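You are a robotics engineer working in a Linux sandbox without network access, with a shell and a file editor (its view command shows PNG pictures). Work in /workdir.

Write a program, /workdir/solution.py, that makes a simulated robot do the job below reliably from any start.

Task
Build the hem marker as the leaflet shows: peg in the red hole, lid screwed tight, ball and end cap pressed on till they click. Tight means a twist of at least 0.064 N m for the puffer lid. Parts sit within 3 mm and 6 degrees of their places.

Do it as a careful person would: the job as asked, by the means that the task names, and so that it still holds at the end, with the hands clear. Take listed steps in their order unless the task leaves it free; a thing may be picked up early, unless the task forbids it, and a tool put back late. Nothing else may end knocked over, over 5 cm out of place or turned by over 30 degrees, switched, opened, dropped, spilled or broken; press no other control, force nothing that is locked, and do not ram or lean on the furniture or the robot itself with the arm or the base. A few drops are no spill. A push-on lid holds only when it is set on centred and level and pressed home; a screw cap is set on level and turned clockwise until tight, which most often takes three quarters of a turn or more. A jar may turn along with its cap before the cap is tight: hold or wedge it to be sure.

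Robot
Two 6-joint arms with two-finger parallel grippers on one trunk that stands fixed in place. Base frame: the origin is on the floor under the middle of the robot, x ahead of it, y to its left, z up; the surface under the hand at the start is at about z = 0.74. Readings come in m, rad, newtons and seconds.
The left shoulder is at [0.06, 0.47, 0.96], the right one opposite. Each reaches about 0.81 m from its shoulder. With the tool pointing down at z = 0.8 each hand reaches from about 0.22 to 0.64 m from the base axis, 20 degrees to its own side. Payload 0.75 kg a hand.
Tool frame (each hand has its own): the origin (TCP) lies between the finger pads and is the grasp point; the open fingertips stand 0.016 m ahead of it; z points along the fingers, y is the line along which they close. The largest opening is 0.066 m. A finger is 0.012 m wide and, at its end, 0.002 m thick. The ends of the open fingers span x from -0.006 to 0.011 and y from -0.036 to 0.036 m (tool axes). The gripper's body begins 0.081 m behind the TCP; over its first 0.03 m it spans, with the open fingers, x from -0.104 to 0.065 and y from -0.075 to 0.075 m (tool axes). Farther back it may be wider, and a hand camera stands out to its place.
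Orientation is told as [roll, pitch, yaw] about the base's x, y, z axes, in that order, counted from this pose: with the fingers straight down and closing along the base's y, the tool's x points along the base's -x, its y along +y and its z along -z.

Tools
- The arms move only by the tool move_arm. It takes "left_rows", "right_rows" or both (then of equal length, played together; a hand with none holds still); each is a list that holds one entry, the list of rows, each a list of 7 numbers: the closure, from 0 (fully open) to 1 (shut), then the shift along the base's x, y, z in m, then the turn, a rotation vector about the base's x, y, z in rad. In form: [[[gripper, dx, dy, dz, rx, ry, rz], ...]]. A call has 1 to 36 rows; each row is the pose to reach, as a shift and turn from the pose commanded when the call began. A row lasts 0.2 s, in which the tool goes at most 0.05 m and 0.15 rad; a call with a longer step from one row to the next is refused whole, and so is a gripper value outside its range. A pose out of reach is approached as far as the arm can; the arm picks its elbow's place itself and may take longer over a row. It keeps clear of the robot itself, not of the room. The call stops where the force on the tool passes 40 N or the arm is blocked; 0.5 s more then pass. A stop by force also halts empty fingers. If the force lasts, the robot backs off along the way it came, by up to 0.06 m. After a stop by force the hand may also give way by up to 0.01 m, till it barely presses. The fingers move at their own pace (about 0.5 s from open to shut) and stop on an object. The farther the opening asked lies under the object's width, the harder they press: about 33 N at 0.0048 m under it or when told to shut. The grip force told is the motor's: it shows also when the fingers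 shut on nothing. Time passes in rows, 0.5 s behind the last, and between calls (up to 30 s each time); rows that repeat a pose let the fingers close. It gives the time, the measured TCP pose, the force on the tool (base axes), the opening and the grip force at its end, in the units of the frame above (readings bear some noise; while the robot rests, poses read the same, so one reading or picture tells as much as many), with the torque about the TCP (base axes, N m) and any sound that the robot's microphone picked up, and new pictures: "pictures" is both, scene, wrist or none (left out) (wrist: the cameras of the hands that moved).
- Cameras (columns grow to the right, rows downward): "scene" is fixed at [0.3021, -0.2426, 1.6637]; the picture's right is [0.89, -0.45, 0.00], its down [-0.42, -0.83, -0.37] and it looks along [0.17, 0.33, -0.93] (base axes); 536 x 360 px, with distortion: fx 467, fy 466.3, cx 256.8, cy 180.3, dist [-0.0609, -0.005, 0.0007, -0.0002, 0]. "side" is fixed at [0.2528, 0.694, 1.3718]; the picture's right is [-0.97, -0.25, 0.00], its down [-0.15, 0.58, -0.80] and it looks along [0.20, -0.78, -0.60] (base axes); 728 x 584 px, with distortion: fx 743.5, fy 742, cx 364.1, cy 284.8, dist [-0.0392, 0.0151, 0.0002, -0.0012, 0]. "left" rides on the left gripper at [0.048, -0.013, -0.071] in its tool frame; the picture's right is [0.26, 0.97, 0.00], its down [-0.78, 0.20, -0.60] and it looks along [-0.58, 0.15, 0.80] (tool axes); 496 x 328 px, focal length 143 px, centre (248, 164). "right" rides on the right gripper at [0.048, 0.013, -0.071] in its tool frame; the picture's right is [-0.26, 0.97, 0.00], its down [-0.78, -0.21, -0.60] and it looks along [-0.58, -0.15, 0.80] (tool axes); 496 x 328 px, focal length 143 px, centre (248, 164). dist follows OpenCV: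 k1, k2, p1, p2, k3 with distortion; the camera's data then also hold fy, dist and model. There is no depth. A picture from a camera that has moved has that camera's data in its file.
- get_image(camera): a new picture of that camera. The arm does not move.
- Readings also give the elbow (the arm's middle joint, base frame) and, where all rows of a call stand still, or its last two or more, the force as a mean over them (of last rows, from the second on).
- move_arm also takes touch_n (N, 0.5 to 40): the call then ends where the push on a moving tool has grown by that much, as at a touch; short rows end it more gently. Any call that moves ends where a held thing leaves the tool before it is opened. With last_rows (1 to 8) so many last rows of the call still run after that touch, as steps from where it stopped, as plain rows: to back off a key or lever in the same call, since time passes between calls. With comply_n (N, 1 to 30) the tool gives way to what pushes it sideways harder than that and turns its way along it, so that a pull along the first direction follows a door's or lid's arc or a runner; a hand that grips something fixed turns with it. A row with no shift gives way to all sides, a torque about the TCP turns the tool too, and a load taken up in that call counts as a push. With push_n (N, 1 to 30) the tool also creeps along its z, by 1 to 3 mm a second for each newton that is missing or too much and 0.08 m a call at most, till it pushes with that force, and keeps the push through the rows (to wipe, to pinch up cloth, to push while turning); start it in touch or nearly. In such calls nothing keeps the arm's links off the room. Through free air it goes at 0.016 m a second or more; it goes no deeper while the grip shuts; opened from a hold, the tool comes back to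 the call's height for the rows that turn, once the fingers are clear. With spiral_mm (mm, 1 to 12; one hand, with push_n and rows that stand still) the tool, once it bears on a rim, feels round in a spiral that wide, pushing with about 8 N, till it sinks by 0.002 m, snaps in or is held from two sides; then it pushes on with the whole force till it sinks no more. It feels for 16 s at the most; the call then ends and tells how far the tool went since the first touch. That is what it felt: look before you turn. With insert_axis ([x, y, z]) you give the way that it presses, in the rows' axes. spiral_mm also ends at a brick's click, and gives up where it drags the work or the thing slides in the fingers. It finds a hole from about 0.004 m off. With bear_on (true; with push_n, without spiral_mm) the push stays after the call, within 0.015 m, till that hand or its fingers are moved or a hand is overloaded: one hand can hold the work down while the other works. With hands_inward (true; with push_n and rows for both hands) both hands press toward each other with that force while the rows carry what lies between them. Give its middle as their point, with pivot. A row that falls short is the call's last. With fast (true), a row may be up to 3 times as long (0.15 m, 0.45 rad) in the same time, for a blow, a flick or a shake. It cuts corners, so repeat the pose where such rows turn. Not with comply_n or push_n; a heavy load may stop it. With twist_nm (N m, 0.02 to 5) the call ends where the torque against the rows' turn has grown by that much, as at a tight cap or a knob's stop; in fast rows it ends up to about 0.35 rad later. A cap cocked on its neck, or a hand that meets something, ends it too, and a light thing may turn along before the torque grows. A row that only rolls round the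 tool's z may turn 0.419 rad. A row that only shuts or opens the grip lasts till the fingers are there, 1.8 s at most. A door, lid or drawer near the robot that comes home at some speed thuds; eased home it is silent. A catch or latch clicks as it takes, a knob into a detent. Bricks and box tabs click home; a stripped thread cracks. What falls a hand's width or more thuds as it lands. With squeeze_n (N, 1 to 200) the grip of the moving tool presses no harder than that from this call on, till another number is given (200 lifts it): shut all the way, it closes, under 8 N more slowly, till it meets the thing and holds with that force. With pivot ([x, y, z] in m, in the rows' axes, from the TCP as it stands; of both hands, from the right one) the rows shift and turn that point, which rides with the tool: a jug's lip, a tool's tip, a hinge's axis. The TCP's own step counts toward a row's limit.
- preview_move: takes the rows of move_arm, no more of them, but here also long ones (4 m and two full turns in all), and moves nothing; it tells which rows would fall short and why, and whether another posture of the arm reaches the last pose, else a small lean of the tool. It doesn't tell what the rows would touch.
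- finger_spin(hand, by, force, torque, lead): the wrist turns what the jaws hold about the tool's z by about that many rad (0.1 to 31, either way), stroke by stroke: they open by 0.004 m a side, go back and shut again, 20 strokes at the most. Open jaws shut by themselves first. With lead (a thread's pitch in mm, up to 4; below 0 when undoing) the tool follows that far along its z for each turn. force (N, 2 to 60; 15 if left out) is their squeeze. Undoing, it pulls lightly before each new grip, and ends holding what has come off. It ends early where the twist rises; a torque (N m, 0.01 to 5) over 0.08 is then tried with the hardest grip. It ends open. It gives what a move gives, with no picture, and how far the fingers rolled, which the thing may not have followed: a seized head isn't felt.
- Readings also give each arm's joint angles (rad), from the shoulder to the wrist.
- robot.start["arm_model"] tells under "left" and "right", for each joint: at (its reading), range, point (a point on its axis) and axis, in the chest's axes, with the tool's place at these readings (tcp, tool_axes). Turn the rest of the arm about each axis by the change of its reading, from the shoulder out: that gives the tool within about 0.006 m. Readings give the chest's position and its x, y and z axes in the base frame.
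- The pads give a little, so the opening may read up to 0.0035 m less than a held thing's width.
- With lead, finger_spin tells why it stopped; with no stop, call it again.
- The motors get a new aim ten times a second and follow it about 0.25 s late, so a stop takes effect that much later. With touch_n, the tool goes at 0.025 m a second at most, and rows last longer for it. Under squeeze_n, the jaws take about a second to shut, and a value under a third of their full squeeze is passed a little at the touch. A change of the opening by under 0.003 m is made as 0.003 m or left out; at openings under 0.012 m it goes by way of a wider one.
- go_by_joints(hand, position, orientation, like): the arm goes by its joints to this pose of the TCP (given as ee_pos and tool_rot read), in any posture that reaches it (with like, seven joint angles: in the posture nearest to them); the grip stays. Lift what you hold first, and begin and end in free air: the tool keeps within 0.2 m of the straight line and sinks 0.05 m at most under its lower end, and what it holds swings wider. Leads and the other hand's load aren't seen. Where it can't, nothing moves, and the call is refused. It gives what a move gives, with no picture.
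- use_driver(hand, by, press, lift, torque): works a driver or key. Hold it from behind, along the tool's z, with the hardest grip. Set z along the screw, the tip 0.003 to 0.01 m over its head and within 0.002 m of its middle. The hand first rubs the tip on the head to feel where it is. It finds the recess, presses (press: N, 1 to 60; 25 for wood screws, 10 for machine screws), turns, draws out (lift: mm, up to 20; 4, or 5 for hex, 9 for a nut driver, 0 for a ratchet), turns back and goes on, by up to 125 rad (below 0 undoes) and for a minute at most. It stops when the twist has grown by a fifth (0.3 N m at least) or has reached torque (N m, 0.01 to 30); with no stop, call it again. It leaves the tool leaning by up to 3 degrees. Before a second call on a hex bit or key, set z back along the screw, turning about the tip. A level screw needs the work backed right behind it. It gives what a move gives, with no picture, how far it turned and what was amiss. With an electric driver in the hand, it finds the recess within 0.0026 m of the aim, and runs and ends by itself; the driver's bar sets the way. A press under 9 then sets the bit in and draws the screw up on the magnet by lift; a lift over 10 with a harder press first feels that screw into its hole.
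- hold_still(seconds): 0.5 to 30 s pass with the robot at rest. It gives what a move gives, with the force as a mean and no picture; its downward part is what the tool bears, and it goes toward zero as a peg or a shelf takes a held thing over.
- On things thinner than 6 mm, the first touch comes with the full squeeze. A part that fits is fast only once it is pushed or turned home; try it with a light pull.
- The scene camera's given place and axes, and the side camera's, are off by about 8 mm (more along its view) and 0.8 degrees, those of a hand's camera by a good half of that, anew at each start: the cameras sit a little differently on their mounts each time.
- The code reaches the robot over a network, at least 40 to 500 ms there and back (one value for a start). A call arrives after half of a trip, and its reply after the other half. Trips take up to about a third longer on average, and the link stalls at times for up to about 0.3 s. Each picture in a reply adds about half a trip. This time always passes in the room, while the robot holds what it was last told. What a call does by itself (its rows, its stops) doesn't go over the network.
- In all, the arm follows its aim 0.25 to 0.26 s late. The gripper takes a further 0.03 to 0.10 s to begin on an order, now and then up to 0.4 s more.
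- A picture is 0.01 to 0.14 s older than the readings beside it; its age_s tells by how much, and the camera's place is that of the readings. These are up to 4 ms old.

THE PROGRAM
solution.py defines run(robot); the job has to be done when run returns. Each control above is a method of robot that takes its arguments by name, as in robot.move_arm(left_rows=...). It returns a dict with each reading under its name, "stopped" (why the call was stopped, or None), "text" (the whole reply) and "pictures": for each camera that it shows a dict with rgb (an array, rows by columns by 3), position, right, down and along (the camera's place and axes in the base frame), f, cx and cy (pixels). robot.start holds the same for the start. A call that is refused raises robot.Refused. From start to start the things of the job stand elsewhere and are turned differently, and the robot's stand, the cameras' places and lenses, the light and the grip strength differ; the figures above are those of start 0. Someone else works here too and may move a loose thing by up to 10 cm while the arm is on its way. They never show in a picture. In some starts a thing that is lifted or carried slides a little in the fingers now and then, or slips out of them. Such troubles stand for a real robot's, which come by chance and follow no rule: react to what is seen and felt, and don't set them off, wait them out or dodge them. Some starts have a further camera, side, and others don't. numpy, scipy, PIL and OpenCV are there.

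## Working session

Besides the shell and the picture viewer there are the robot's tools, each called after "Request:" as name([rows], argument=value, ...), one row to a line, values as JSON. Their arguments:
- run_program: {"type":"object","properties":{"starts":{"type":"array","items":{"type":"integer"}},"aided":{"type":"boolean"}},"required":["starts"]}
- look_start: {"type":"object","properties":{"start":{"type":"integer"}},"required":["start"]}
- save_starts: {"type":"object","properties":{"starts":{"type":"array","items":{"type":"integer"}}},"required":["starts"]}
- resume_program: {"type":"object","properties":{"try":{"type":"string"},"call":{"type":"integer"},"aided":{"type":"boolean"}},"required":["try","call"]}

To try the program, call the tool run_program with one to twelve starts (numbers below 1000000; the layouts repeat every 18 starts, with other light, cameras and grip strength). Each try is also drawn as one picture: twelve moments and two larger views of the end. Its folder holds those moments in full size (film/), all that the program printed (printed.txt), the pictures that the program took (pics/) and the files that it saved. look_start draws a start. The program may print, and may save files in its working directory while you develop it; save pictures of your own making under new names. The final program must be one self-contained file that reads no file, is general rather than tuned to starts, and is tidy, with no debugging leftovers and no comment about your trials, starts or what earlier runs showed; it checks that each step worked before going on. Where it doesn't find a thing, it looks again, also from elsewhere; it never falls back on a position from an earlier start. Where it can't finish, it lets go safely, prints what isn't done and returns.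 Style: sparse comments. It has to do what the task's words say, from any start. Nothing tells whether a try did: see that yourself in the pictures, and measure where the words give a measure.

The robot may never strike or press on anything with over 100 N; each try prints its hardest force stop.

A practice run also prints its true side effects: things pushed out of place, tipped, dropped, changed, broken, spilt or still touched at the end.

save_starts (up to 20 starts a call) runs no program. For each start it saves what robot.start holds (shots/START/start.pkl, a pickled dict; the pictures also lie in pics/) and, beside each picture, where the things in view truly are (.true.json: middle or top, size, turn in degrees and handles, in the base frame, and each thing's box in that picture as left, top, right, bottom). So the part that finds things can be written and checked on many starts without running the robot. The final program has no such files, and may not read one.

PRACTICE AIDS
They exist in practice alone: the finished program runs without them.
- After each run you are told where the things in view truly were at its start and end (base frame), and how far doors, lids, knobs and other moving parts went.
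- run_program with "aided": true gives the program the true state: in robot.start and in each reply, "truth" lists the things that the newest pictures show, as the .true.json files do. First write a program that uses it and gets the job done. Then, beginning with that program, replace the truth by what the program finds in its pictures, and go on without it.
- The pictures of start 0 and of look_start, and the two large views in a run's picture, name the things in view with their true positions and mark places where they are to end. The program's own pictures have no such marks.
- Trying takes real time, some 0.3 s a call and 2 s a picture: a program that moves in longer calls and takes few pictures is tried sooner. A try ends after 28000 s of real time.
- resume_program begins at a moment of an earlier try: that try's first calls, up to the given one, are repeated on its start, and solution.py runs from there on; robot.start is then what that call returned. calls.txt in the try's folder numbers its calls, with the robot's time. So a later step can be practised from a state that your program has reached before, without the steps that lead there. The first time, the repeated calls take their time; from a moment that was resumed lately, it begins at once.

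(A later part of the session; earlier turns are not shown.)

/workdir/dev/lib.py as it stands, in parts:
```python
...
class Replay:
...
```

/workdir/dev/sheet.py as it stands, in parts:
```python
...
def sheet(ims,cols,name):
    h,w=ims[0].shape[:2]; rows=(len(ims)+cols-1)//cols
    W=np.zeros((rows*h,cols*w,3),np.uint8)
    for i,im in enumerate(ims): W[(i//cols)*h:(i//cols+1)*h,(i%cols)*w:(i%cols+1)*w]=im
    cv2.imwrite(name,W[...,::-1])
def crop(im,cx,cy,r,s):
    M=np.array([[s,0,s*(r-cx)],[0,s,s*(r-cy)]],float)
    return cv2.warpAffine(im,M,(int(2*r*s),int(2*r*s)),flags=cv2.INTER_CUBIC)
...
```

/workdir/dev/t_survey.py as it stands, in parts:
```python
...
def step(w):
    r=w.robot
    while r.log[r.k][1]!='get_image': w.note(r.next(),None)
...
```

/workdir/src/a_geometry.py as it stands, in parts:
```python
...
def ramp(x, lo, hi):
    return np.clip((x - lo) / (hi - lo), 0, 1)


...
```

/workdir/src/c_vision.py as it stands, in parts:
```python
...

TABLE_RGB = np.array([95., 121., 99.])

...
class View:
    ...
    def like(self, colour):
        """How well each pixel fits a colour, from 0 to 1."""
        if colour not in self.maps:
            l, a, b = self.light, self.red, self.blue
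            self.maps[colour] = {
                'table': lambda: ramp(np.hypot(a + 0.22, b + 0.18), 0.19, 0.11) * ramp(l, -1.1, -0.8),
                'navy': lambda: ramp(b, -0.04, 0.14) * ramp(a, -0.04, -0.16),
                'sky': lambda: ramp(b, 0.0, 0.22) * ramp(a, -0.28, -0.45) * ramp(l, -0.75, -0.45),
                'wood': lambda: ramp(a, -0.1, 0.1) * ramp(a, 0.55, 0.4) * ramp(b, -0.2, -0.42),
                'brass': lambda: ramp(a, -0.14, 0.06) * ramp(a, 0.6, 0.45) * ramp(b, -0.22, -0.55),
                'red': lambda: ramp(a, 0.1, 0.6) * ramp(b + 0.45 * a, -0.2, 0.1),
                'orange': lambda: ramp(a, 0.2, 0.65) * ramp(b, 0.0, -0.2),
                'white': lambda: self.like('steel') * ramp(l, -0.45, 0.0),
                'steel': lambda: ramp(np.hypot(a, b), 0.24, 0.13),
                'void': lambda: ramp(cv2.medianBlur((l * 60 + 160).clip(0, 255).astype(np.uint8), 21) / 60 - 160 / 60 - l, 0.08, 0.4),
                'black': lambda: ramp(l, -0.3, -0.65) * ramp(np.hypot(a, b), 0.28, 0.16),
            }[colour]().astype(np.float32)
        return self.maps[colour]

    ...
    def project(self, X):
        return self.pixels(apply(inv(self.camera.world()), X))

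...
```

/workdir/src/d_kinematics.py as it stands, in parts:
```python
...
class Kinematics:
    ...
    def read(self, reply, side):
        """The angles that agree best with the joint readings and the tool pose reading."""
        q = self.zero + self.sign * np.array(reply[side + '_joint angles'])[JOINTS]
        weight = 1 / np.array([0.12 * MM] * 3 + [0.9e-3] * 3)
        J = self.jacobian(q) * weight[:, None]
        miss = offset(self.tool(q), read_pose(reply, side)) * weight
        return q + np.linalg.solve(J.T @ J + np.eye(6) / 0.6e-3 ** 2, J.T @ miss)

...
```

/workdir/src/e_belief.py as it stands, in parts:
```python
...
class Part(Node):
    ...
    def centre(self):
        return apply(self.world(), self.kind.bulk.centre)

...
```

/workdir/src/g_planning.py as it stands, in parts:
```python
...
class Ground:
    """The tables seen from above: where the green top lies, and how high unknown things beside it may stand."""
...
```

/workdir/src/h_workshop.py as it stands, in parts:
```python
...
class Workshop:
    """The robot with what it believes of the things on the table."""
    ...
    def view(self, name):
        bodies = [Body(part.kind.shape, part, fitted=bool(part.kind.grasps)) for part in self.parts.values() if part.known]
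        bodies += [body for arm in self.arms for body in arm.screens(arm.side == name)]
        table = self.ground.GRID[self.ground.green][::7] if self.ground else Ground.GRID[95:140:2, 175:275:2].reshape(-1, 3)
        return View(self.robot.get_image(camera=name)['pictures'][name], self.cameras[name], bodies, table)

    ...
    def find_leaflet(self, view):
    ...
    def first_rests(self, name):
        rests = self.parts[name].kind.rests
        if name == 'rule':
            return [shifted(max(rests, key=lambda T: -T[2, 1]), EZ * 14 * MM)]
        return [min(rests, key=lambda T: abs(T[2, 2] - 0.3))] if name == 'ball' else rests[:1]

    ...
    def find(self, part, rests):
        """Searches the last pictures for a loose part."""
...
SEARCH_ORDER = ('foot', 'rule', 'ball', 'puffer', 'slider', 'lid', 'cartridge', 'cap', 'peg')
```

```bash
cd /workdir && cat src/g_planning.py src/h_workshop.py
```

```text
# ---------------------------------------------------------------- planning

class Ground:
    """The tables seen from above: where the green top lies, and how high unknown things beside it may stand."""
    CELL, CORNER = 4 * MM, np.array([0.0, -0.9])
    GRID = np.dstack([*(np.mgrid[0:250, 0:450] * CELL + CORNER[:, None, None]), np.full((250, 450), TABLE)])

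    def __init__(self, view):
        self.green, self.bare = np.zeros((2,) + self.GRID.shape[:2], bool)
        self.add(view)

    def seen(self, view, image, height=0.0):
        Xc = apply(inv(view.camera.world()), self.GRID + EZ * height)
        uv = view.pixels(Xc)
        return sample(image, uv) * (view.inside(uv, 2) & (Xc[..., 2] > 0.03))

    def add(self, view):
        def patches(colour):
            return cv2.morphologyEx((self.seen(view, view.like(colour)) > 0.5).astype(np.uint8), cv2.MORPH_OPEN, np.ones((5, 5)))

        _, label, stats, _ = cv2.connectedComponentsWithStats(patches('table') | self.green)
        if len(stats) < 2:
            raise Trouble('the green table is not in view')
        self.green = label == 1 + np.argmax(stats[1:, cv2.CC_STAT_AREA])
        self.bare |= cv2.erode(patches('wood'), np.ones((3, 3))) > 0
        self.top = cv2.fillConvexPoly(np.zeros(label.shape, np.uint8), cv2.convexHull(cv2.findNonZero(self.green.astype(np.uint8))), 1) > 0
        self.inset = distance_transform_edt(self.top) * self.CELL
        x, y = self.GRID[..., 0], self.GRID[..., 1]
        unknown = (y < y[self.top].min()) & (x > x[self.top].min() - 0.03) & ~self.bare
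        self.height = TABLE - 1.5 * MM + np.clip(3 * distance_transform_edt(unknown) * self.CELL - 0.02, 0, 0.125)
        self.height[(x < 0.17) & (np.abs(y) < 0.7)] = 0.88
        self.height[x > 0.78] = 1.3

    def lookup(self, grid, X):
        cells = ((X[..., :2] - self.CORNER) / self.CELL + 0.5).astype(int)
        return grid.take(np.ravel_multi_index((cells[..., 0], cells[..., 1]), grid.shape, mode='clip'))


class Room:
    """What an arm has to keep clear of."""

    def __init__(self, ground, bulks):
        self.ground, self.bulks = ground, bulks

    def distance(self, X):
        flat = X.reshape(-1, 3)
        room = np.minimum(flat[:, 2] - self.ground.lookup(self.ground.height, flat), 0.05)
        for bulk, T in self.bulks:
            corners = apply(T, bulk.corners)
            lo, hi = corners.min(0) - bulk.pad, corners.max(0) + bulk.pad
            near = np.nonzero((flat[:, 2] < hi[2]) & (flat[:, 2] > lo[2]))[0]
            for k in (1, 0):
                value = flat[near, k]
                near = near[(value > lo[k]) & (value < hi[k])]
            room[near] = np.minimum(room[near], bulk.distance(apply(inv(T), flat[near])))
        return room.reshape(X.shape[:-1])

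    def clearance(self, arm, angles, width, load=None):
        """For each set of angles, how far the hand, its load and the forearm stay from everything."""
        points, margin, out = hand_points(0), HAND_MARGIN, []
        spread = np.r_[np.zeros(len(PALM_SKIN)), np.repeat([0.5, -0.5], len(FINGER_SKIN))]
        if load is not None:
            points, margin, spread = np.vstack([points, load]), *(np.pad(v, (0, len(load))) for v in (margin, spread))
        margin, width = np.r_[margin, np.full(len(FOREARM_SKIN), 0.01)], np.broadcast_to(width, len(angles))
        for k in range(0, len(angles), 200):
            links = arm.hand.links(angles[k:k + 200]).swapaxes(-1, -2)
            local = points + np.multiply.outer(width[k:k + 200], np.outer(spread, EY))
            X = np.hstack([P @ links[:, j, :3, :3] + links[:, j, 3:, :3] for P, j in ((local, 6), (FOREARM_SKIN, 2))])
            out.append((self.distance(X) - margin).min(1))
        return np.concatenate(out + [np.zeros(0)])

    def judge(self, arm, ways, widths, load=None):
        """The cost of short ways of the tool (..., poses, 4, 4), by reach and by room; widths are per pose."""
        angles, cost = arm.strain(ways)
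        steady = (np.abs(np.diff(angles, axis=-2)) < 0.9).all((-1, -2))
        cost = np.where(steady, (cost.max(-1) + cost[..., 0]) / 2, np.inf)
        widths, least = np.broadcast_to(widths, angles.shape[:-1]), np.full(cost.shape, np.inf)
        for k in range(ways.shape[-3]):
            alive = np.isfinite(cost) & (least > 3 * MM)
            least[alive] = np.minimum(least[alive], self.clearance(arm, angles[alive, k], widths[alive, k], load))
        return np.where(least > 3 * MM, cost + 1.5 * ramp(least, 9 * MM, 3 * MM) ** 2, np.inf)

    def route(self, arm, goal, width):
        """Sets of angles that lead from where the arm is to the goal in straight, free steps."""
        load = apply(arm.held.T, arm.held.kind.skin) if arm.held else None
        ends, rng = np.array([arm.hand.angles, goal]), np.random.default_rng(0)
        tools, room = arm.hand.tool(ends), self.clearance(arm, ends, width, load)
        drawn, cost = arm.strain(np.array([shifted(T @ at(0, 0, -back), EZ * up * MM) for T in tools
                                           for back, up in ((50, 0), (0, 50), (50, 50), (0, 110), (90, 90))]))
        raised = [end - np.eye(6)[1] * lift for end in ends for lift in (0.12, 0.3, 0.5)]
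        mixed = ends[0] + (ends[1] - ends[0]) * rng.uniform(0, 1, (30, 6)) + rng.uniform([-.4, -.7, 0, 0, 0, 0], [.4, 0, .6, 0, .3, 0], (30, 6))
        stops = np.vstack([drawn[np.isfinite(cost)], raised, mixed, arm.hand.solve(arm.home)[0]])
        stops = stops[(stops > arm.kinematics.limits[0] + 0.1).all(1) & (stops < arm.kinematics.limits[1] - 0.1).all(1) & (stops[:, 4] < 1.95)]
        stops = np.vstack([ends, stops[self.clearance(arm, stops, width, load) > 10 * MM]])
        length = norm((stops[:, None] - stops) * (0.55, 0.55, 0.4, 0.2, 0.25, 0.11))
        weight, tried = length + 0.05, set()
        while True:
            total, before = dijkstra(weight, indices=0, return_predecessors=True)
            if np.isinf(total[1]):
                raise Trouble(f'no free way for the {arm.side} arm')
            chain = [1]
            while chain[0]:
                chain.insert(0, before[chain[0]])
            for i, j in [edge for edge in zip(chain, chain[1:]) if edge not in tried]:
                tried |= {(i, j), (j, i)}
                angles = np.linspace(stops[i], stops[j], int(length[i, j] / (10 * MM)) + 3)
                gone = norm(arm.hand.tool(angles)[:, None, :3, 3] - tools[:, :3, 3])
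                if (self.clearance(arm, angles, width, load) < (room - 2.5 * MM + 0.12 * gone).min(1).clip(max=10 * MM)).any():
                    weight[i, j] = weight[j, i] = np.inf
                    break
            else:
                return stops[chain]


# ---------------------------------------------------------------- moving and looking

class Workshop:
    """The robot with what it believes of the things on the table."""

    def __init__(self, robot):
        self.robot, self.belief, start = robot, Belief(), robot.start
        self.arms = [Arm(self.belief, start, side) for side in ('left', 'right')]
        self.cameras = {name: Camera(self.belief, camera_pose(picture), 9, 0.7)
                        for name, picture in start['pictures'].items() if name in ('scene', 'side')}
        self.fixed = list(self.cameras)
        self.cameras.update({arm.side: arm.camera for arm in self.arms})
        self.parts = {name: Part(self.belief, name, kind) for name, kind in make_kinds().items()}
        self.ground, self.views, self.clicks = None, [], 0

    def other(self, arm):
        return self.arms[arm is self.arms[0]]

    def room(self, arm=None, without=()):
        """The surroundings of an arm; with none given, the table and its things alone."""
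        bulks = [(part.kind.bulk, part.world()) for part in self.parts.values()
                 if part.known and part not in without and not any(part.rides_on(a.hand) for a in self.arms)]
        return Room(self.ground, bulks + (self.other(arm).bulks() if arm else []))

    def note(self, reply, driven, free=True):
        for arm in self.arms:
            arm.note(reply, arm is driven, free or arm is not driven)
        self.clicks += 'click' in reply['text']
        return reply

    def play(self, arm, aims, rest=1, free=True, **options):
        """Sends aims as rows, in as many calls as it takes, unless one is stopped."""
        path = [arm.aim]
        for aim, stride in zip(aims, arm.stride(np.vstack([arm.aim, aims]))):
            path += list(np.linspace(path[-1], aim, int(stride) + 2)[1:])
        path = path[1:] + path[-1:] * rest
        while True:
            rows = np.array([offset(arm.kinematics.tool(arm.aim), T) for T in arm.kinematics.tool(path[:36])])
            rows = rows[np.maximum.accumulate(norm(rows[:, 3:])) < 2.2]
            order = {arm.side + '_rows': [[[float(arm.closure), *row] for row in rows.tolist()]]}
            reply = self.robot.move_arm(**order, **options)
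            arm.aim, path = path[len(rows) - 1], path[len(rows):]
            if self.note(reply, arm, free)['stopped'] or not path:
                return reply

    def follow(self, arm, path, **options):
        reply = self.play(arm, arm.aims_along(path), **options)
        if reply['stopped'] and options.get('free', True):
            raise Trouble(f'the {arm.side} arm was stopped: {reply["stopped"]}')
        return reply

    def travel(self, arm, T, width=None, pace=0.75):
        """Goes to a pose by a free way."""
        if width is not None:
            arm.closure = np.clip(1 - width / FULL_WIDTH, 0, 1)
        stops = self.room(arm).route(arm, arm.hand.solve(T)[0], max(arm.width, width or 0))
        self.follow(arm, np.vstack([arm.eased(pair, pace) for pair in zip(stops, stops[1:])]))

    def glide(self, arm, *poses, pace=0.15, **options):
        """Goes through poses in straight lines."""
        paths, start, angles = [], arm.hand.T, arm.hand.angles
        for T in poses:
            line = arm.hand.solve(np.array([blend(start, T, t) for t in np.linspace(0, 1, 7)[1:]]))[0]
            line = np.unwrap(np.vstack([angles, line]), axis=0)
            paths.append(arm.eased(line, pace))
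            start, angles = T, line[-1]
        return self.follow(arm, np.vstack(paths), **options)

    def shift(self, arm, by, point=None, **options):
        return self.play(arm, arm.aims_to_shift(by, arm.hand.T[:3, 3] if point is None else point), **options)

    def grip(self, arm, width, rest=3, **options):
        arm.closure = np.clip(1 - width / FULL_WIDTH, 0, 1)
        return self.play(arm, arm.aim[None], rest, False, **options)

    def park(self, arm):
        if norm(offset(arm.hand.T, arm.home)[:3]) > 0.05:
            self.travel(arm, arm.home)

    def view(self, name):
        bodies = [Body(part.kind.shape, part, fitted=bool(part.kind.grasps)) for part in self.parts.values() if part.known]
        bodies += [body for arm in self.arms for body in arm.screens(arm.side == name)]
        table = self.ground.GRID[self.ground.green][::7] if self.ground else Ground.GRID[95:140:2, 175:275:2].reshape(-1, 3)
        return View(self.robot.get_image(camera=name)['pictures'][name], self.cameras[name], bodies, table)

    def look(self, *names):
        """Corrects the belief by new pictures."""
        self.views = [self.view(name) for name in names]
        self.refit()

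    def refit(self):
        self.outlines = self.belief.fit(self.views)

    def seen(self, part):
        """How well a part's outlines met the last pictures, and how long they are."""
        mine = [outline for outline in self.outlines if outline.body.node is part]
        weights = np.array([outline.weight.sum() for outline in mine])
        return (weights @ [outline.quality() for outline in mine] / weights.sum(), weights.sum()) if mine else (0.0, 0.0)

    # ---- finding things

    def survey(self):
        for arm in self.arms:
            arm.aim = arm.kinematics.solve(arm.home)[0]
            like = np.zeros(7)
            like[JOINTS] = arm.kinematics.sign * (arm.aim - arm.kinematics.zero)
            self.note(self.robot.go_by_joints(hand=arm.side, position=arm.home[:3, 3].tolist(), orientation=[0, 0, 0], like=like.tolist()), arm, False)
        self.look(*self.fixed)
        self.ground = Ground(self.views[0])
        self.find_leaflet(self.views[0])
        self.find_missing()
        for arm in self.arms:
            for k, T in enumerate(self.lookouts(arm)[:2]):
                self.travel(arm, T)
                if k == 0:
                    self.calibrate(arm)
                self.look(arm.side)
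                self.find_missing()
            self.park(arm)
        self.look(*self.fixed)
        self.ground = Ground(self.views[0])
        for view in self.views[1:]:
            self.ground.add(view)
        self.find_leaflet(self.views[0])
        self.find_missing()

    @staticmethod
    def lookouts(arm):
        side = np.sign(arm.home[1, 3])
        return [frame((x, y * side, z), turn(EZ * yaw * side) @ turn(-EY * lean) @ DOWN) for x, y, z, yaw, lean in (
            (0.36, 0.17, 0.93, -0.3, 0.0), (0.47, 0.24, 0.9, -1.5, 0.3), (0.42, 0.1, 0.9, 0.5, 0.1), (0.42, 0.12, 0.9, -2.2, -0.3))]

    def calibrate(self, arm):
        """Finds how the hand's camera sits from how it shows the fingers."""
        views = []
        for width in (20 * MM, 42 * MM, FULL_WIDTH):
            self.grip(arm, width, 4)
            views.append(self.view(arm.side))
            views[-1].bodies = [Body(shape, arm.hand, T, grow=0) for side, (bulk, T) in zip((1, -1), arm.fingers())
                                for shape in (bulk.shape, screw_holes(side))]
        axes = arm.hand.T[:3, :3]
        hunt(views, arm.camera, arm.camera.play((10, 10, 15), 0, axes), 4000)
        for view in views:
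            view.bodies[0].fitted = view.bodies[2].fitted = False
        hunt(views, arm.camera, arm.camera.play((3, 3, 5), 0, axes), 5000)
        for view in views:
            view.bodies[0].fitted = view.bodies[2].fitted = True
        arm.camera.loosen(arm.camera.play(0.5, 0.25), afresh=True)
        self.outlines = self.belief.fit(views)
        arm.camera.loosen(arm.camera.play(0.3, 0.05))

    def find_leaflet(self, view):
        leaflet, ground = self.parts['leaflet'], self.ground
        x, y = ground.GRID[..., 0], ground.GRID[..., 1]
        paper = ground.seen(view, view.like('white')) > 0.5
        paper &= (x > x[ground.top].min() + 0.18) & (y > y[ground.top].min()) & (y < y[ground.top].max() - 0.01)
        _, label, stats, _ = cv2.connectedComponentsWithStats(cv2.morphologyEx(paper.astype(np.uint8), cv2.MORPH_CLOSE, np.ones((3, 3))))
        if len(stats) < 2:
            raise Trouble('the leaflet is not in view')
        paper = label == 1 + np.argmax(stats[1:, cv2.CC_STAT_AREA])
        edge = x[np.argmax(paper.sum(1) * ground.CELL > 0.2), 0]
        ends = np.percentile(y[paper & (np.abs(x - edge - 0.012) < 0.01)], (1, 99))
        leaflet.put(frame((edge, ends.mean(), TABLE)))
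        leaflet.known, bodies = True, view.bodies
        view.bodies = [Body(leaflet.kind.shape, leaflet)] + [body for body in bodies if body.node is not leaflet]
        hunt([view], leaflet, leaflet.play((15, 30, 0), (0, 0, 3)))
        view.bodies[0].fitted = False

    def find_missing(self):
        missing = [part for part in self.parts.values() if part.kind.grasps and not part.known]
        if sum([self.find(self.parts[name], self.first_rests(name)) for name in SEARCH_ORDER if self.parts[name] in missing]):
            self.refit()

    def first_rests(self, name):
        rests = self.parts[name].kind.rests
        if name == 'rule':
            return [shifted(max(rests, key=lambda T: -T[2, 1]), EZ * 14 * MM)]
        return [min(rests, key=lambda T: abs(T[2, 2] - 0.3))] if name == 'ball' else rests[:1]

    def guesses(self, view, kind, rests):
        """Poses on the table at which a part's outline fits patches of its colour, with how well."""
        like, found = view.like(kind.colour) * view.unexplained(), []
        size = (sum(getattr(piece, 'volume', 0) for piece in kind.shape) ** (1 / 3)) / self.ground.CELL
        eye = view.camera.world()[:3, 3]
        for rest in rests:
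            middle = apply(rest, kind.weight_centre)
            top = self.ground.seen(view, like, middle[2] - TABLE) * self.ground.top
            blobs = cv2.GaussianBlur(top, (0, 0), 0.4 * size) - 0.6 * cv2.GaussianBlur(top, (0, 0), 1.2 * size)
            if kind.bulk.radius > 0.08:
                blobs = cv2.GaussianBlur(top, (0, 0), 1.5 * size) * 3
            peaks = np.argwhere((blobs == cv2.dilate(blobs, np.ones((7, 7)))) & (blobs > max(0.08, 0.45 * blobs.max())))
            turns = 1 if kind.round and abs(rest[2, 2]) > 0.99 else int(np.clip(kind.bulk.radius / (2.2 * MM), 16, 40))
            for i, j in sorted(peaks, key=lambda peak: -blobs[tuple(peak)])[:3]:
                spot = np.r_[self.ground.GRID[i, j, :2], middle[2]]
                scale = view.f[0] / norm(spot - eye)
                for T in frame(spot) @ about(2, np.arange(turns) * 2 * np.pi / turns) @ shifted(rest, -middle):
                    outline = Outline(view, kind.shape, T)
                    score = outline.slide(max(3, scale * (6 * MM + 0.2 * kind.bulk.radius)))
                    if score > 0.1:
                        uv = view.project(spot) + outline.target[0] - outline.uv[0]
                        ray = view.camera.world()[:3, :3] @ np.r_[(uv - view.c) / view.f, 1]
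                        found.append((score, shifted(T, eye + ray * (spot[2] - eye[2]) / ray[2] - spot)))
        return sorted(found, key=lambda guess: -guess[0])

    def find(self, part, rests):
        """Searches the last pictures for a loose part."""
        for view in self.views:
            view.bodies = [body for body in view.bodies if not body.node.rides_on(part)]
        guesses, tried = [T for view in self.views for _, T in self.guesses(view, part.kind, rests)[:5]], []
        room, before, body = self.room(without=[p for p in self.parts.values() if p.rides_on(part)]), part.T, Body(part.kind.shape, part)
        for view in self.views:
            view.bodies.append(body)
        for T in guesses:
            part.put(T)
            if room.distance(apply(T, part.kind.weight_centre)[None])[0] > 4 * MM:
                tried.append((hunt(self.views, part, part.sliding(6, 9) * (1, 1, 0, 0, 0, 1), 300), part.T))
        score, part.T = max(tried, key=lambda one: one[0], default=(0, before))
        self.score = score
        if score < 0.22:
            part.T = before
            for view in self.views:
                view.bodies.remove(body)
            return False
        part.known = True
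        part.loosen(part.sliding(25, 8), afresh=True)
        if part.name == 'ball':
            part.loosen(part.play(0, 3, pivot=apply(part.world(), part.kind.weight_centre)))
        rest = self.parts['rest']
        if part.name == 'rule' and not rest.known:
            rest.parent, rest.known = part, True
            rest.T = frame(np.array([0, 20, 95]) * MM, turn(EX * np.pi / 2))
        return True


SEARCH_ORDER = ('foot', 'rule', 'ball', 'puffer', 'slider', 'lid', 'cartridge', 'cap', 'peg')
```

```bash
cd /workdir && cat dev/lib.py dev/x_rec.py dev/x_collect.py dev/truth.py dev/t_survey.py dev/sheet.py dev/build.py; ls runs
```

```text
import sys,glob,pickle,json,os
sys.path.insert(0,'/workdir/dev')
from sheet import *
def load(*mods):
    G={}
    for f in sorted(glob.glob('/workdir/src/*.py')):
        if not mods or os.path.basename(f)[0] in mods: exec(compile(open(f).read(),f,'exec'),G)
    return G
np.set_printoptions(suppress=True, precision=2, linewidth=180)
def draw(G,view,box=None,s=3,g=0.6,targets=False,bodies=None):
    x0,y0,x1,y1=box or (0,0,*view.size)
    M=np.array([[s,0,-s*x0+(s-1)/2],[0,s,-s*y0+(s-1)/2]],float)
    im=gam(np.clip(cv2.warpAffine(view.rgb,M,(int((x1-x0)*s),int((y1-y0)*s)),flags=cv2.INTER_CUBIC),0,255),g).copy()
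    for b in bodies or view.bodies:
        o=G['Outline'](view,b,spacing=2.0)
        for uv,r in zip(o.uv,o.rim):
            u,v=np.round(M@np.r_[uv,1]).astype(int)
            cv2.rectangle(im,(u,v),(u+(s>2),v+(s>2)),((255,0,255) if r else (255,255,0)) if b.fitted else (0,255,255),-1)
    return im
def ba(G,views,free,P,names,make,radius,sig=2.0,P0=None,noise=0.6):
    """make(P)->dict of shapes; body.name keys into it. one linearisation."""
    S=make(P)
    for v in views:
        for b in v.bodies: b.shape=S[b.name]
    outs=[G['Outline'](v,b) for v in views for b in v.bodies if b.fitted]
    for o in outs: o.snap(radius)
    D=[]
    for n in names:
        S2=make({**P,n:P[n]+0.01}); D.append({k:[(p2.points-p1.points)/0.01 for p1,p2 in zip(S[k],S2[k])] for k in S})
    act={k:[j for j,d in enumerate(D) if any(np.abs(x).max()>0 for x in d[k])] for k in S}
    slot={p:6*k for k,p in enumerate(free)}; n0=6*len(free); N=n0+len(names)
    H=np.zeros((N,N)); b=np.zeros(N); tot=[]
    for p,k in slot.items():
        H[k:k+6,k:k+6]+=p.info; b[k:k+6]-=p.info@G['gap'](p.mean,p.T)
    for j,n in enumerate(names):
        s=sig[n] if isinstance(sig,dict) else sig
        H[n0+j,n0+j]+=1/s**2; b[n0+j]-=(P[n]-(P0 or P)[n])/s**2
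    for o in outs:
        if not o.trust.any(): continue
        last=G['Pose'](np.eye(4),1,1); ch=o.body.chain; o.body.chain=ch+[last]
        miss,sl=o.equations(); o.body.chain=ch
        w=o.trust/(1+(miss/(0.6*radius))**2)**2/noise**2/(1+o.trust.sum()/200)
        tot.append(np.abs(miss[o.trust>0.3]))
        cols=[];J=[]
        for p,s in sl.items():
            if p in slot: cols+=range(slot[p],slot[p]+6); J.append(s)
        g=sl[last][:,:3]; e=o.rows[:,12:14].astype(int); t=o.rows[:,14:15]
        for j in act[o.body.name]:
            dX=np.zeros((len(g),3))
            for k,d in enumerate(D[j][o.body.name]):
                i=o.piece==k; dX[i]=d[e[i,0]]*(1-t[i])+d[e[i,1]]*t[i]
            cols.append(n0+j); J.append((g*dX).sum(1)[:,None])
        J=np.hstack(J); H[np.ix_(cols,cols)]+=J.T@(J*w[:,None]); b[cols]-=J.T@(w*miss)
    Hi=np.linalg.inv(H); x=Hi@b
    for p,k in slot.items(): p.T=G['nudge'](p.T,x[k:k+6])
    for j,n in enumerate(names): P[n]+=x[n0+j]
    tot=np.concatenate(tot)
    return np.median(tot),dict(zip(names,np.sqrt(np.diag(Hi)[n0:])))
def read_log(run):
    d=glob.glob(f'/workdir/runs/{run}')[0]; out=[]
    with open(d+'/log.pkl','rb') as f:
        while True:
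            try: out.append(pickle.load(f))
            except EOFError: break
    return d,out
class Replay:
    class Refused(Exception): pass
    def __init__(s,run):
        s.dir,s.log=read_log(run); s.k=0; s.truth={}; s.files={}
        todo={c:sorted(glob.glob(f'{s.dir}/pics/*_{c}.png'),key=lambda f:int(os.path.basename(f).split('_')[0])) for c in('scene','side','left','right')}
        for n,m,kw,o in s.log:
            for c in o['pictures']: s.files[n,c]=todo[c].pop(0) if todo[c] else None
        s.start=s.next()
    def next(s,name=None):
        n,m,kw,o=s.log[s.k]; s.k+=1; s.n=n; s.kw=kw; s.name=m
        assert name in(None,m),(n,name,m)
        for t in o.get('truth') or []: s.truth[t['name']]=t
        return {**o,'pictures':{c:{**p,'rgb':cv2.imread(s.files[n,c])[...,::-1]} for c,p in o['pictures'].items()}}
    def __getattr__(s,name): return lambda **kw:s.next(name)
import pickle, time
class Recorder:
    def __init__(s,robot):
        s.robot,s.Refused,s.start,s.n=robot,robot.Refused,robot.start,0; s.file=open('log.pkl','wb'); s.truth={}; s.keep('start',{},robot.start)
    def keep(s,name,kw,o):
        for t in o.get('truth') or []: s.truth[t['name']]=t
        pickle.dump((s.n,name,kw,{**o,'pictures':{c:{k:v for k,v in p.items() if k!='rgb'} for c,p in o.get('pictures',{}).items()}}),s.file); s.file.flush(); s.last=o
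    def __getattr__(s,name):
        def call(**kw):
            s.n+=1; o=getattr(s.robot,name)(**kw); s.keep(name,kw,o); return o
        return call
def run(robot):
    w=Workshop(Recorder(robot))
    for arm in w.arms:
        arm.aim = arm.kinematics.solve(arm.home)[0]
        like = np.zeros(7); like[JOINTS] = arm.kinematics.sign * (arm.aim - arm.kinematics.zero)
        w.note(w.robot.go_by_joints(hand=arm.side, position=arm.home[:3, 3].tolist(), orientation=[0, 0, 0], like=like.tolist()), arm, False)
    for n in w.fixed: w.robot.get_image(camera=n)
    for arm in w.arms:
        for k,T in enumerate(w.lookouts(arm)+[arm.home]):
            w.follow(arm,arm.eased([arm.hand.angles,arm.hand.solve(T)[0]],0.75))
            e=offset(T,arm.hand.T)*1e3
            if norm(e[:3])>4: print(arm.side,k,e.round(1))
            if k==0:
                for wd in (20,42,66): w.grip(arm,wd*MM,4); w.robot.get_image(camera=arm.side)
            elif k<4: w.robot.get_image(camera=arm.side)
import glob,json,numpy as np,cv2
NM={'foot':'marker foot','rule':'marker rule','peg':'height peg','slider':'marker slider','puffer':'chalk puffer','cartridge':'chalk cartridge','lid':'puffer lid','ball':'puffer ball','cap':'end cap','leaflet':'hem marker leaflet','rest':'rule rest'}
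MID={'foot':(0,0,20),'rule':(0,0,99),'peg':(0,0,21.5),'slider':(31.5,0,21),'puffer':(10.5,0,22),'cartridge':(0,0,22),'lid':(0,0,14.5),'ball':(0,0,25),'cap':(0,0,8),'leaflet':(96.5,0,133),'rest':(0,0,7)}
def shots_truth(i):
    T={}
    for f in glob.glob(f'/workdir/shots/{i}/pics/*.true.json'):
        for x in json.load(open(f))['things']: T[x['name']]=x
    return T
def err(part,T):
    t=T.get(NM[part.name])
    if t is None: return np.zeros(4)
    W=part.world(); d=(W[:3,:3]@np.array(MID[part.name])*1e-3+W[:3,3]-t['centre'])*1e3
    yaw=np.degrees(np.arctan2(W[1,0],W[0,0]))
    if part.name=='ball': yaw=np.degrees(np.arctan2(-W[1,2],-W[0,2]))-90
    return np.r_[d,0 if part.kind.round and part.name!='ball' else (yaw-t['yaw']+180)%360-180]
def overlay(G,view,outlines,box=None,s=2,g=0.6):
    x0,y0,x1,y1=box or (0,0,*view.size)
    M=np.array([[s,0,-s*x0+(s-1)/2],[0,s,-s*y0+(s-1)/2]],float)
    im=np.clip(cv2.warpAffine(view.rgb,M,(int(round((x1-x0)*s)),int(round((y1-y0)*s))),flags=cv2.INTER_CUBIC),0,255); im=(255*(im/255.)**g).astype(np.uint8).copy()
    for o in outlines:
        if o.view is view:
            o.place(o.body.world()); uv=np.round(o.uv@M[:,:2].T+M[:,2]).astype(int); hit=(np.abs(o.misses()[0])<0.9)&(o.trust>0.25*o.weight)|(not o.trust.any())
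            for (u,v),h in zip(uv.tolist(),hit): cv2.rectangle(im,(u,v),(u+(s>2.5),v+(s>2.5)),(0,255,255) if h else (255,0,255),-1)
    return im
def truepose(G,n,t):
    turn,frame=G['turn'],G['frame']; R=turn([0,0,np.radians(t['yaw'])])
    if n=='rule': R=R@turn([-np.pi/2,0,0])
    if n=='ball': R=R@turn([np.pi/2,0,0])@turn([np.radians(20),0,0])
    T=frame(np.array(t['centre'])-R@np.array(MID[n])*1e-3,R)
    if n=='ball': T=frame(np.array(t['centre'])*[1,1,0]+[0,0,0.7603]-R@np.array([0,0,.031])+R[:,2]*[.006,.006,0],R)
    if n not in('rule','ball'): T[2,3]=0.74
    return T
from lib import *
import time
G=load(); globals().update({k:v for k,v in G.items() if k[0]!='_'})
from truth import *
KINDS=make_kinds(); G['make_kinds']=lambda:KINDS
def step(w):
    r=w.robot
    while r.log[r.k][1]!='get_image': w.note(r.next(),None)
def report(w,tag):
    E={n:err(w.parts[n],w.robot.truth) for n in SEARCH_ORDER}; m=np.median([e[:2] for n,e in E.items() if w.parts[n].known],0)
    print(tag,m.round(),' '.join(f'{n[:3]} '+('-' if not w.parts[n].known else '%.2f'%w.seen(w.parts[n])[0]+('' if norm(E[n][:2]-m)<5 and abs(E[n][-1])<6 else '!!%d/%d'%(norm(E[n][:2]-m),E[n][-1]))) for n in E), 'leaf',(err(w.parts['leaflet'],w.robot.truth)[:2]-m).round())
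if __name__=='__main__':
  ims=[]
  for i in map(int,sys.argv[2:] or range(9)):
    w=Workshop(Replay(f'012_start{i}')); step(w); t=time.process_time()
    w.views=[w.view(n) for n in w.fixed][:int(sys.argv[1])]; w.ground=Ground(w.views[0]); w.find_leaflet(w.views[0]); out=[]
    for n in SEARCH_ORDER:
        ok=w.find(w.parts[n],w.first_rests(n)); out.append(w.score)
    w.refit(); report(w,f'{i} {time.process_time()-t:.1f}s'); print('      ',np.array(out))
    v=w.views[0]; u=v.project(np.array([0.47,0,0.74])); ims.append(overlay(G,v,w.outlines,(u[0]-150,u[1]-100,u[0]+150,u[1]+100),s=2,g=0.8))
  sheet(ims[:12],3,'/workdir/v/a.png')
import pickle,sys,numpy as np,cv2
def pics(run,tag=None):
    L=pickle.load(open(f'/workdir/runs/{run}/log.pkl','rb')); out=[]
    for t,o in L:
        for c,p in o.get('pictures',{}).items():
            if tag is None or t==tag: out.append((t,c,p,o))
    return out
def sheet(ims,cols,name):
    h,w=ims[0].shape[:2]; rows=(len(ims)+cols-1)//cols
    W=np.zeros((rows*h,cols*w,3),np.uint8)
    for i,im in enumerate(ims): W[(i//cols)*h:(i//cols+1)*h,(i%cols)*w:(i%cols+1)*w]=im
    cv2.imwrite(name,W[...,::-1])
def crop(im,cx,cy,r,s):
    M=np.array([[s,0,s*(r-cx)],[0,s,s*(r-cy)]],float)
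    return cv2.warpAffine(im,M,(int(2*r*s),int(2*r*s)),flags=cv2.INTER_CUBIC)
def gam(im,g=0.6): return (255*(im/255.)**g).astype(np.uint8)
def plot(series,w=260,h=200):
    im=np.full((h,w,3),255,np.uint8); X=np.concatenate([np.asarray(s[0],float) for s in series]); Y=np.concatenate([np.asarray(s[1],float) for s in series])
    x0,x1,y0,y1=X.min(),X.max()+1e-9,Y.min(),Y.max()+1e-9
    for x,y,c,m in series:
        for a,b in zip(x,y):
            p=(int(35+(a-x0)/(x1-x0)*(w-42)),int(h-20-(b-y0)/(y1-y0)*(h-28)))
            cv2.circle(im,p,2,c,-1) if m=='o' else cv2.drawMarker(im,p,c,{'x':1,'s':4}[m],5)
    for t,p in((f'{y1:.3g}',(0,12)),(f'{y0:.3g}',(0,h-20)),(f'{x0:.3g}',(30,h-4)),(f'{x1:.3g}',(w-35,h-4))): cv2.putText(im,t,p,0,0.35,(0,0,0))
    cv2.rectangle(im,(0,0),(w-1,h-1),(150,150,150)); return im
import glob,sys,os
mods=sys.argv[1] if len(sys.argv)>1 else None
src=''.join(open(f).read() for f in sorted(glob.glob('/workdir/src/*.py')) if not mods or mods=='all' or os.path.basename(f)[0] in mods)
for extra in sys.argv[2:]: src+='\n\n'+open(extra).read()
open('/workdir/solution.py','w').write(src); print(src.count('\n'),'lines')
002_start3
003_start0
004_start0
005_start11
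005_start5
005_start6
006_start5
006_start6
007_start0
007_start1
007_start2
007_start4
008_start1
008_start4
009_start1
010_start1
011_start1
011_start4
012_start0
012_start1
012_start2
012_start3
012_start4
012_start5
012_start6
012_start7
012_start8
```

View /workdir/start0/pics/000_scene.png

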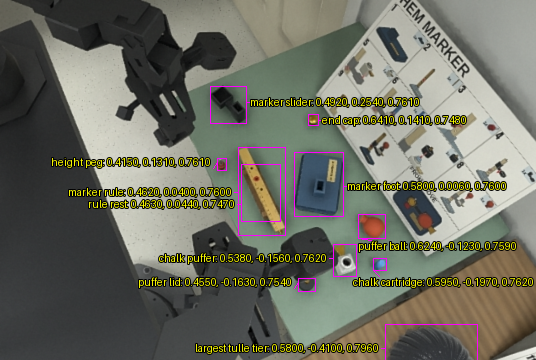

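View /workdir/v/a.png

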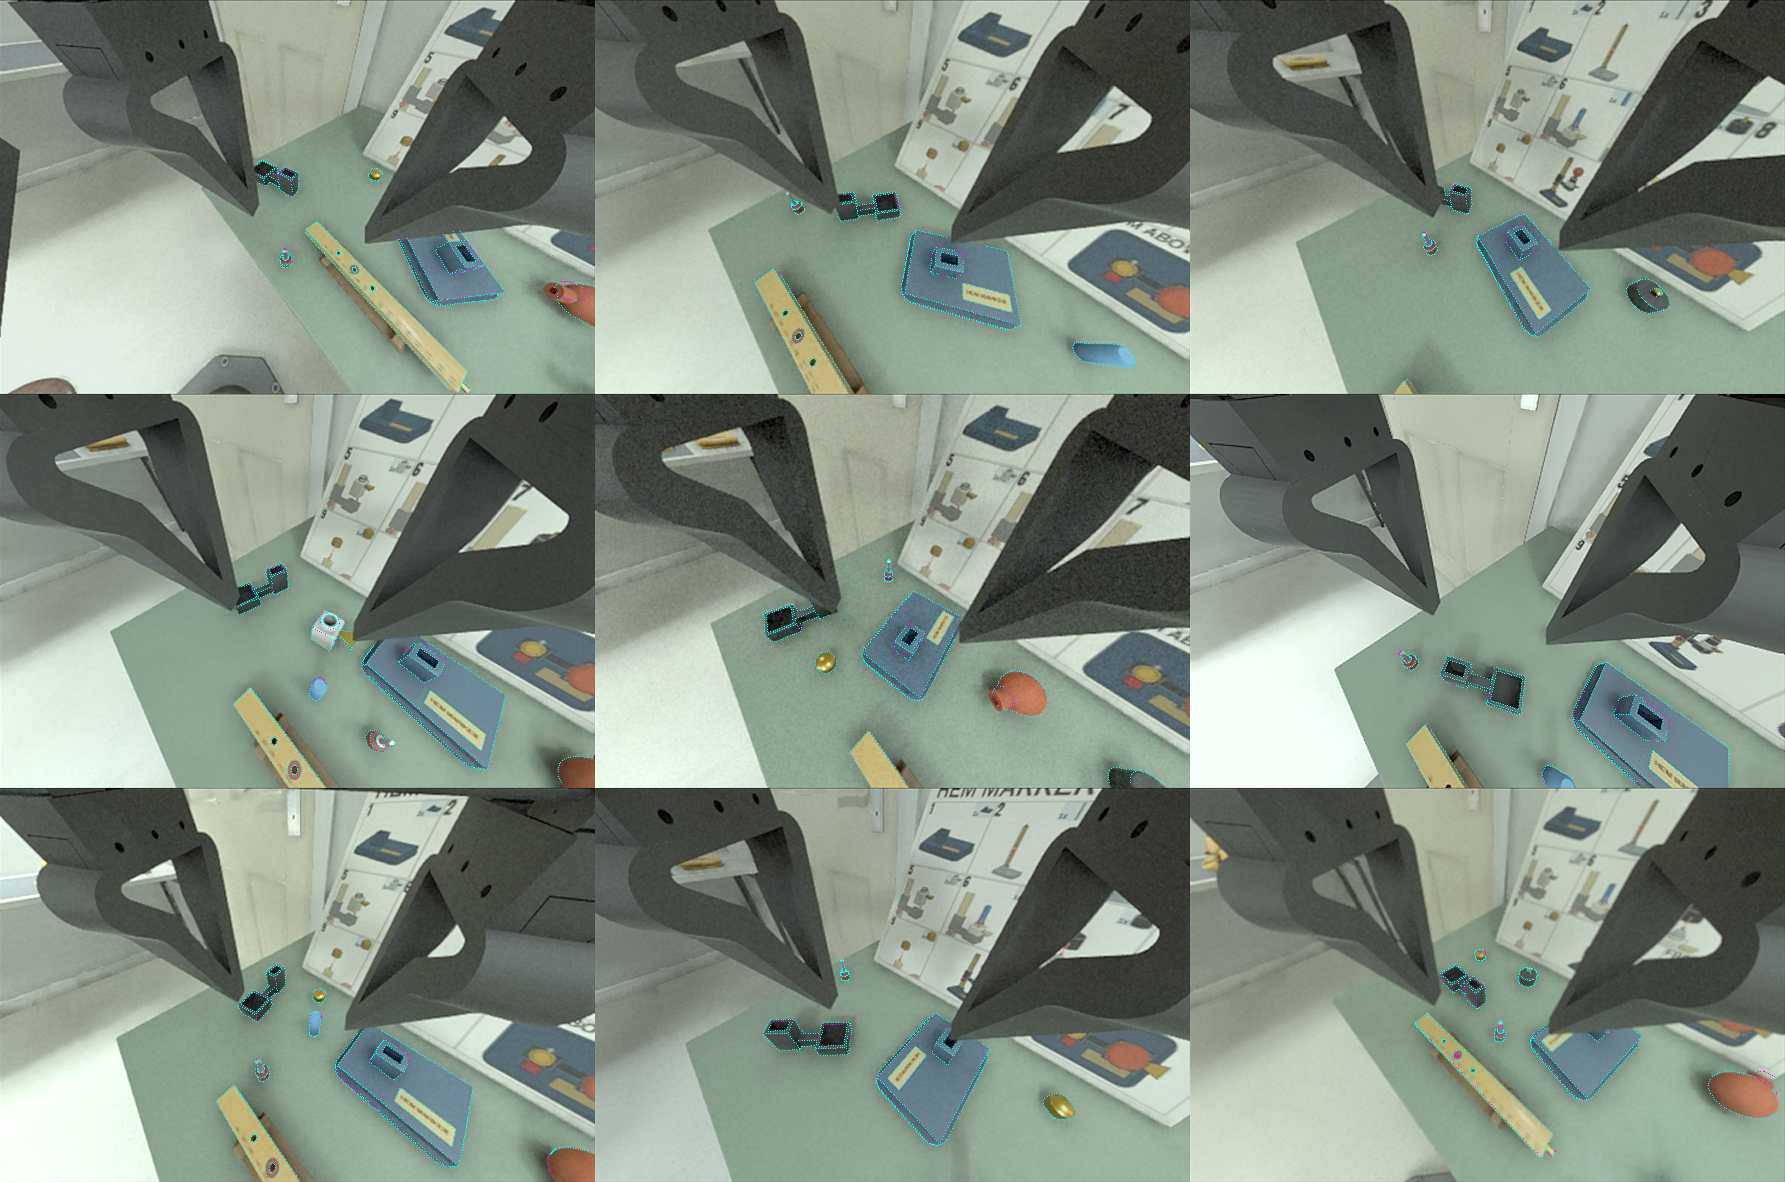

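```bash
cd /workdir && python3 - <<'E'
import re
p='src/c_vision.py'; s=open(p).read()
s=s.replace("TABLE_RGB = np.array([95., 121., 99.])","TABLE_RGB = np.array([105., 121., 109.])")
a=s.index("                'table': lambda"); b=s.index("            }[colour]()")
s=s[:a]+"""                'table': lambda: ramp(np.hypot(a + 0.14, b + 0.11), 0.14, 0.08) * ramp(l, -1.1, -0.8),
                'navy': lambda: ramp(b, 0.0, 0.16) * ramp(a, -0.04, -0.14),
                'sky': lambda: ramp(b, 0.04, 0.24) * ramp(a, -0.22, -0.34) * ramp(l, -0.65, -0.35),
                'wood': lambda: ramp(a, -0.04, 0.12) * ramp(a, 0.55, 0.4) * ramp(b, -0.12, -0.3),
                'brass': lambda: ramp(a, -0.06, 0.1) * ramp(a, 0.6, 0.45) * ramp(b, -0.15, -0.45),
                'red': lambda: ramp(a, 0.05, 0.45) * ramp(b + 0.5 * a, -0.2, 0.0),
                'orange': lambda: ramp(a, 0.15, 0.55) * ramp(b, 0.0, -0.18),
                'white': lambda: np.maximum(self.like('steel') * ramp(l, -0.45, -0.1), ramp(l, 0.2, 0.45) * ramp(np.hypot(a, b), 0.25, 0.15)),
                'steel': lambda: ramp(np.hypot(a, b), 0.14, 0.06),
                'void': lambda: ramp(cv2.medianBlur((l * 60 + 160).clip(0, 255).astype(np.uint8), 21) / 60 - 160 / 60 - l, 0.08, 0.4),
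                'black': lambda: ramp(l, -0.3, -0.6) * ramp(np.hypot(a, b), 0.2, 0.12),
"""+s[b:]
open(p,'w').write(s)
E
cd dev && python3 t_survey.py 1 2>&1 | tail -30
```

```text
0 3.6s [-1. 10.] foo 0.94 rul 0.96 bal 0.96!!0/-9 puf 0.82 sli 0.84 lid 0.95 car 0.83 cap 1.00 peg 0.85 leaf [  1. -10.]
       [0.61 0.43 0.78 0.63 0.53 0.76 0.73 0.71 0.45]
1 3.1s [-12.  -7.] foo 0.98 rul 0.98 bal 0.97 puf 0.82 sli 0.80 lid 0.99 car 0.80 cap 0.89 peg 0.87 leaf [-4. -2.]
       [0.64 0.49 0.75 0.67 0.6  0.39 0.57 0.68 0.41]
2 3.4s [10. -8.] foo 0.96 rul 0.97 bal 0.90!!0/6 puf 0.83 sli 0.74 lid 1.00 car 1.00 cap 0.96 peg 0.83 leaf [-2. -8.]
       [0.61 0.52 0.7  0.6  0.54 0.56 0.33 0.66 0.25]
3 3.4s [-5.  5.] foo 0.97 rul 0.99 bal 0.98 puf 0.94 sli 0.93 lid 0.99 car 0.91 cap 0.84 peg 0.94 leaf [-2. -1.]
       [0.67 0.35 0.76 0.74 0.52 0.25 0.65 0.69 0.33]
4 3.2s [ -8. -14.] foo 0.99 rul 0.99 bal 0.97 puf 0.61!!21/179 sli 0.81 lid 1.00 car 1.00 cap 0.82 peg 0.97 leaf [-2.  1.]
       [0.61 0.46 0.75 0.42 0.62 0.23 0.48 0.7  0.33]
5 3.1s [5. 0.] foo 0.97 rul 0.86 bal 0.94 puf 0.94 sli 0.78 lid 0.98 car 0.94 cap 0.89 peg 0.81 leaf [1. 6.]
       [0.58 0.55 0.76 0.52 0.57 0.23 0.61 0.72 0.45]
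6 3.7s [ 7. -8.] foo 0.94 rul 0.99 bal 0.99!!0/7 puf 0.57!!19/176 sli 0.82 lid 0.98 car 1.00 cap 0.80 peg 0.93 leaf [ 0. -3.]
       [0.62 0.47 0.72 0.48 0.52 0.45 0.69 0.72 0.4 ]
7 3.5s [4. 8.] foo 0.96 rul 0.94 bal 1.00!!0/-9 puf 0.89 sli 0.92 lid 0.99 car 0.95 cap 0.87 peg 0.89 leaf [4. 5.]
       [0.66 0.51 0.75 0.71 0.63 0.52 0.65 0.63 0.36]
8 4.1s [ -5. -12.] foo 0.94 rul 0.97 bal 0.92 puf 0.98 sli 0.84 lid 0.99 car 0.94 cap 0.94 peg 0.81 leaf [ 5. 12.]
       [0.68 0.45 0.74 0.67 0.58 0.77 0.72 0.71 0.45]
```

```bash
cd /workdir/dev && cat > t.py <<'E'
from t_survey import *
ims=[]
for i in (1,2,3,4,5,6):
    w=Workshop(Replay(f'012_start{i}')); step(w)
    w.views=[w.view(n) for n in w.fixed][:1]; w.ground=Ground(w.views[0]); w.find_leaflet(w.views[0])
    for n in SEARCH_ORDER: w.find(w.parts[n],w.first_rests(n))
    v=w.views[0]; row=[]
    for n,c in (('puffer','white'),('puffer','brass'),('lid','black'),('peg','red'),('cartridge','sky')):
        u=v.project(w.parts[n].centre())
        a=crop(gam(v.rgb.clip(0,255),0.8),u[0],u[1],20,3); b=crop((v.like(c)*255).astype(np.uint8),u[0],u[1],20,3)
        row+=[a,np.dstack([b]*3)]
    ims.append(np.hstack(row))
sheet(ims,1,'/workdir/v/a.png')
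E
python3 t.py
```

```text
(no output)
```

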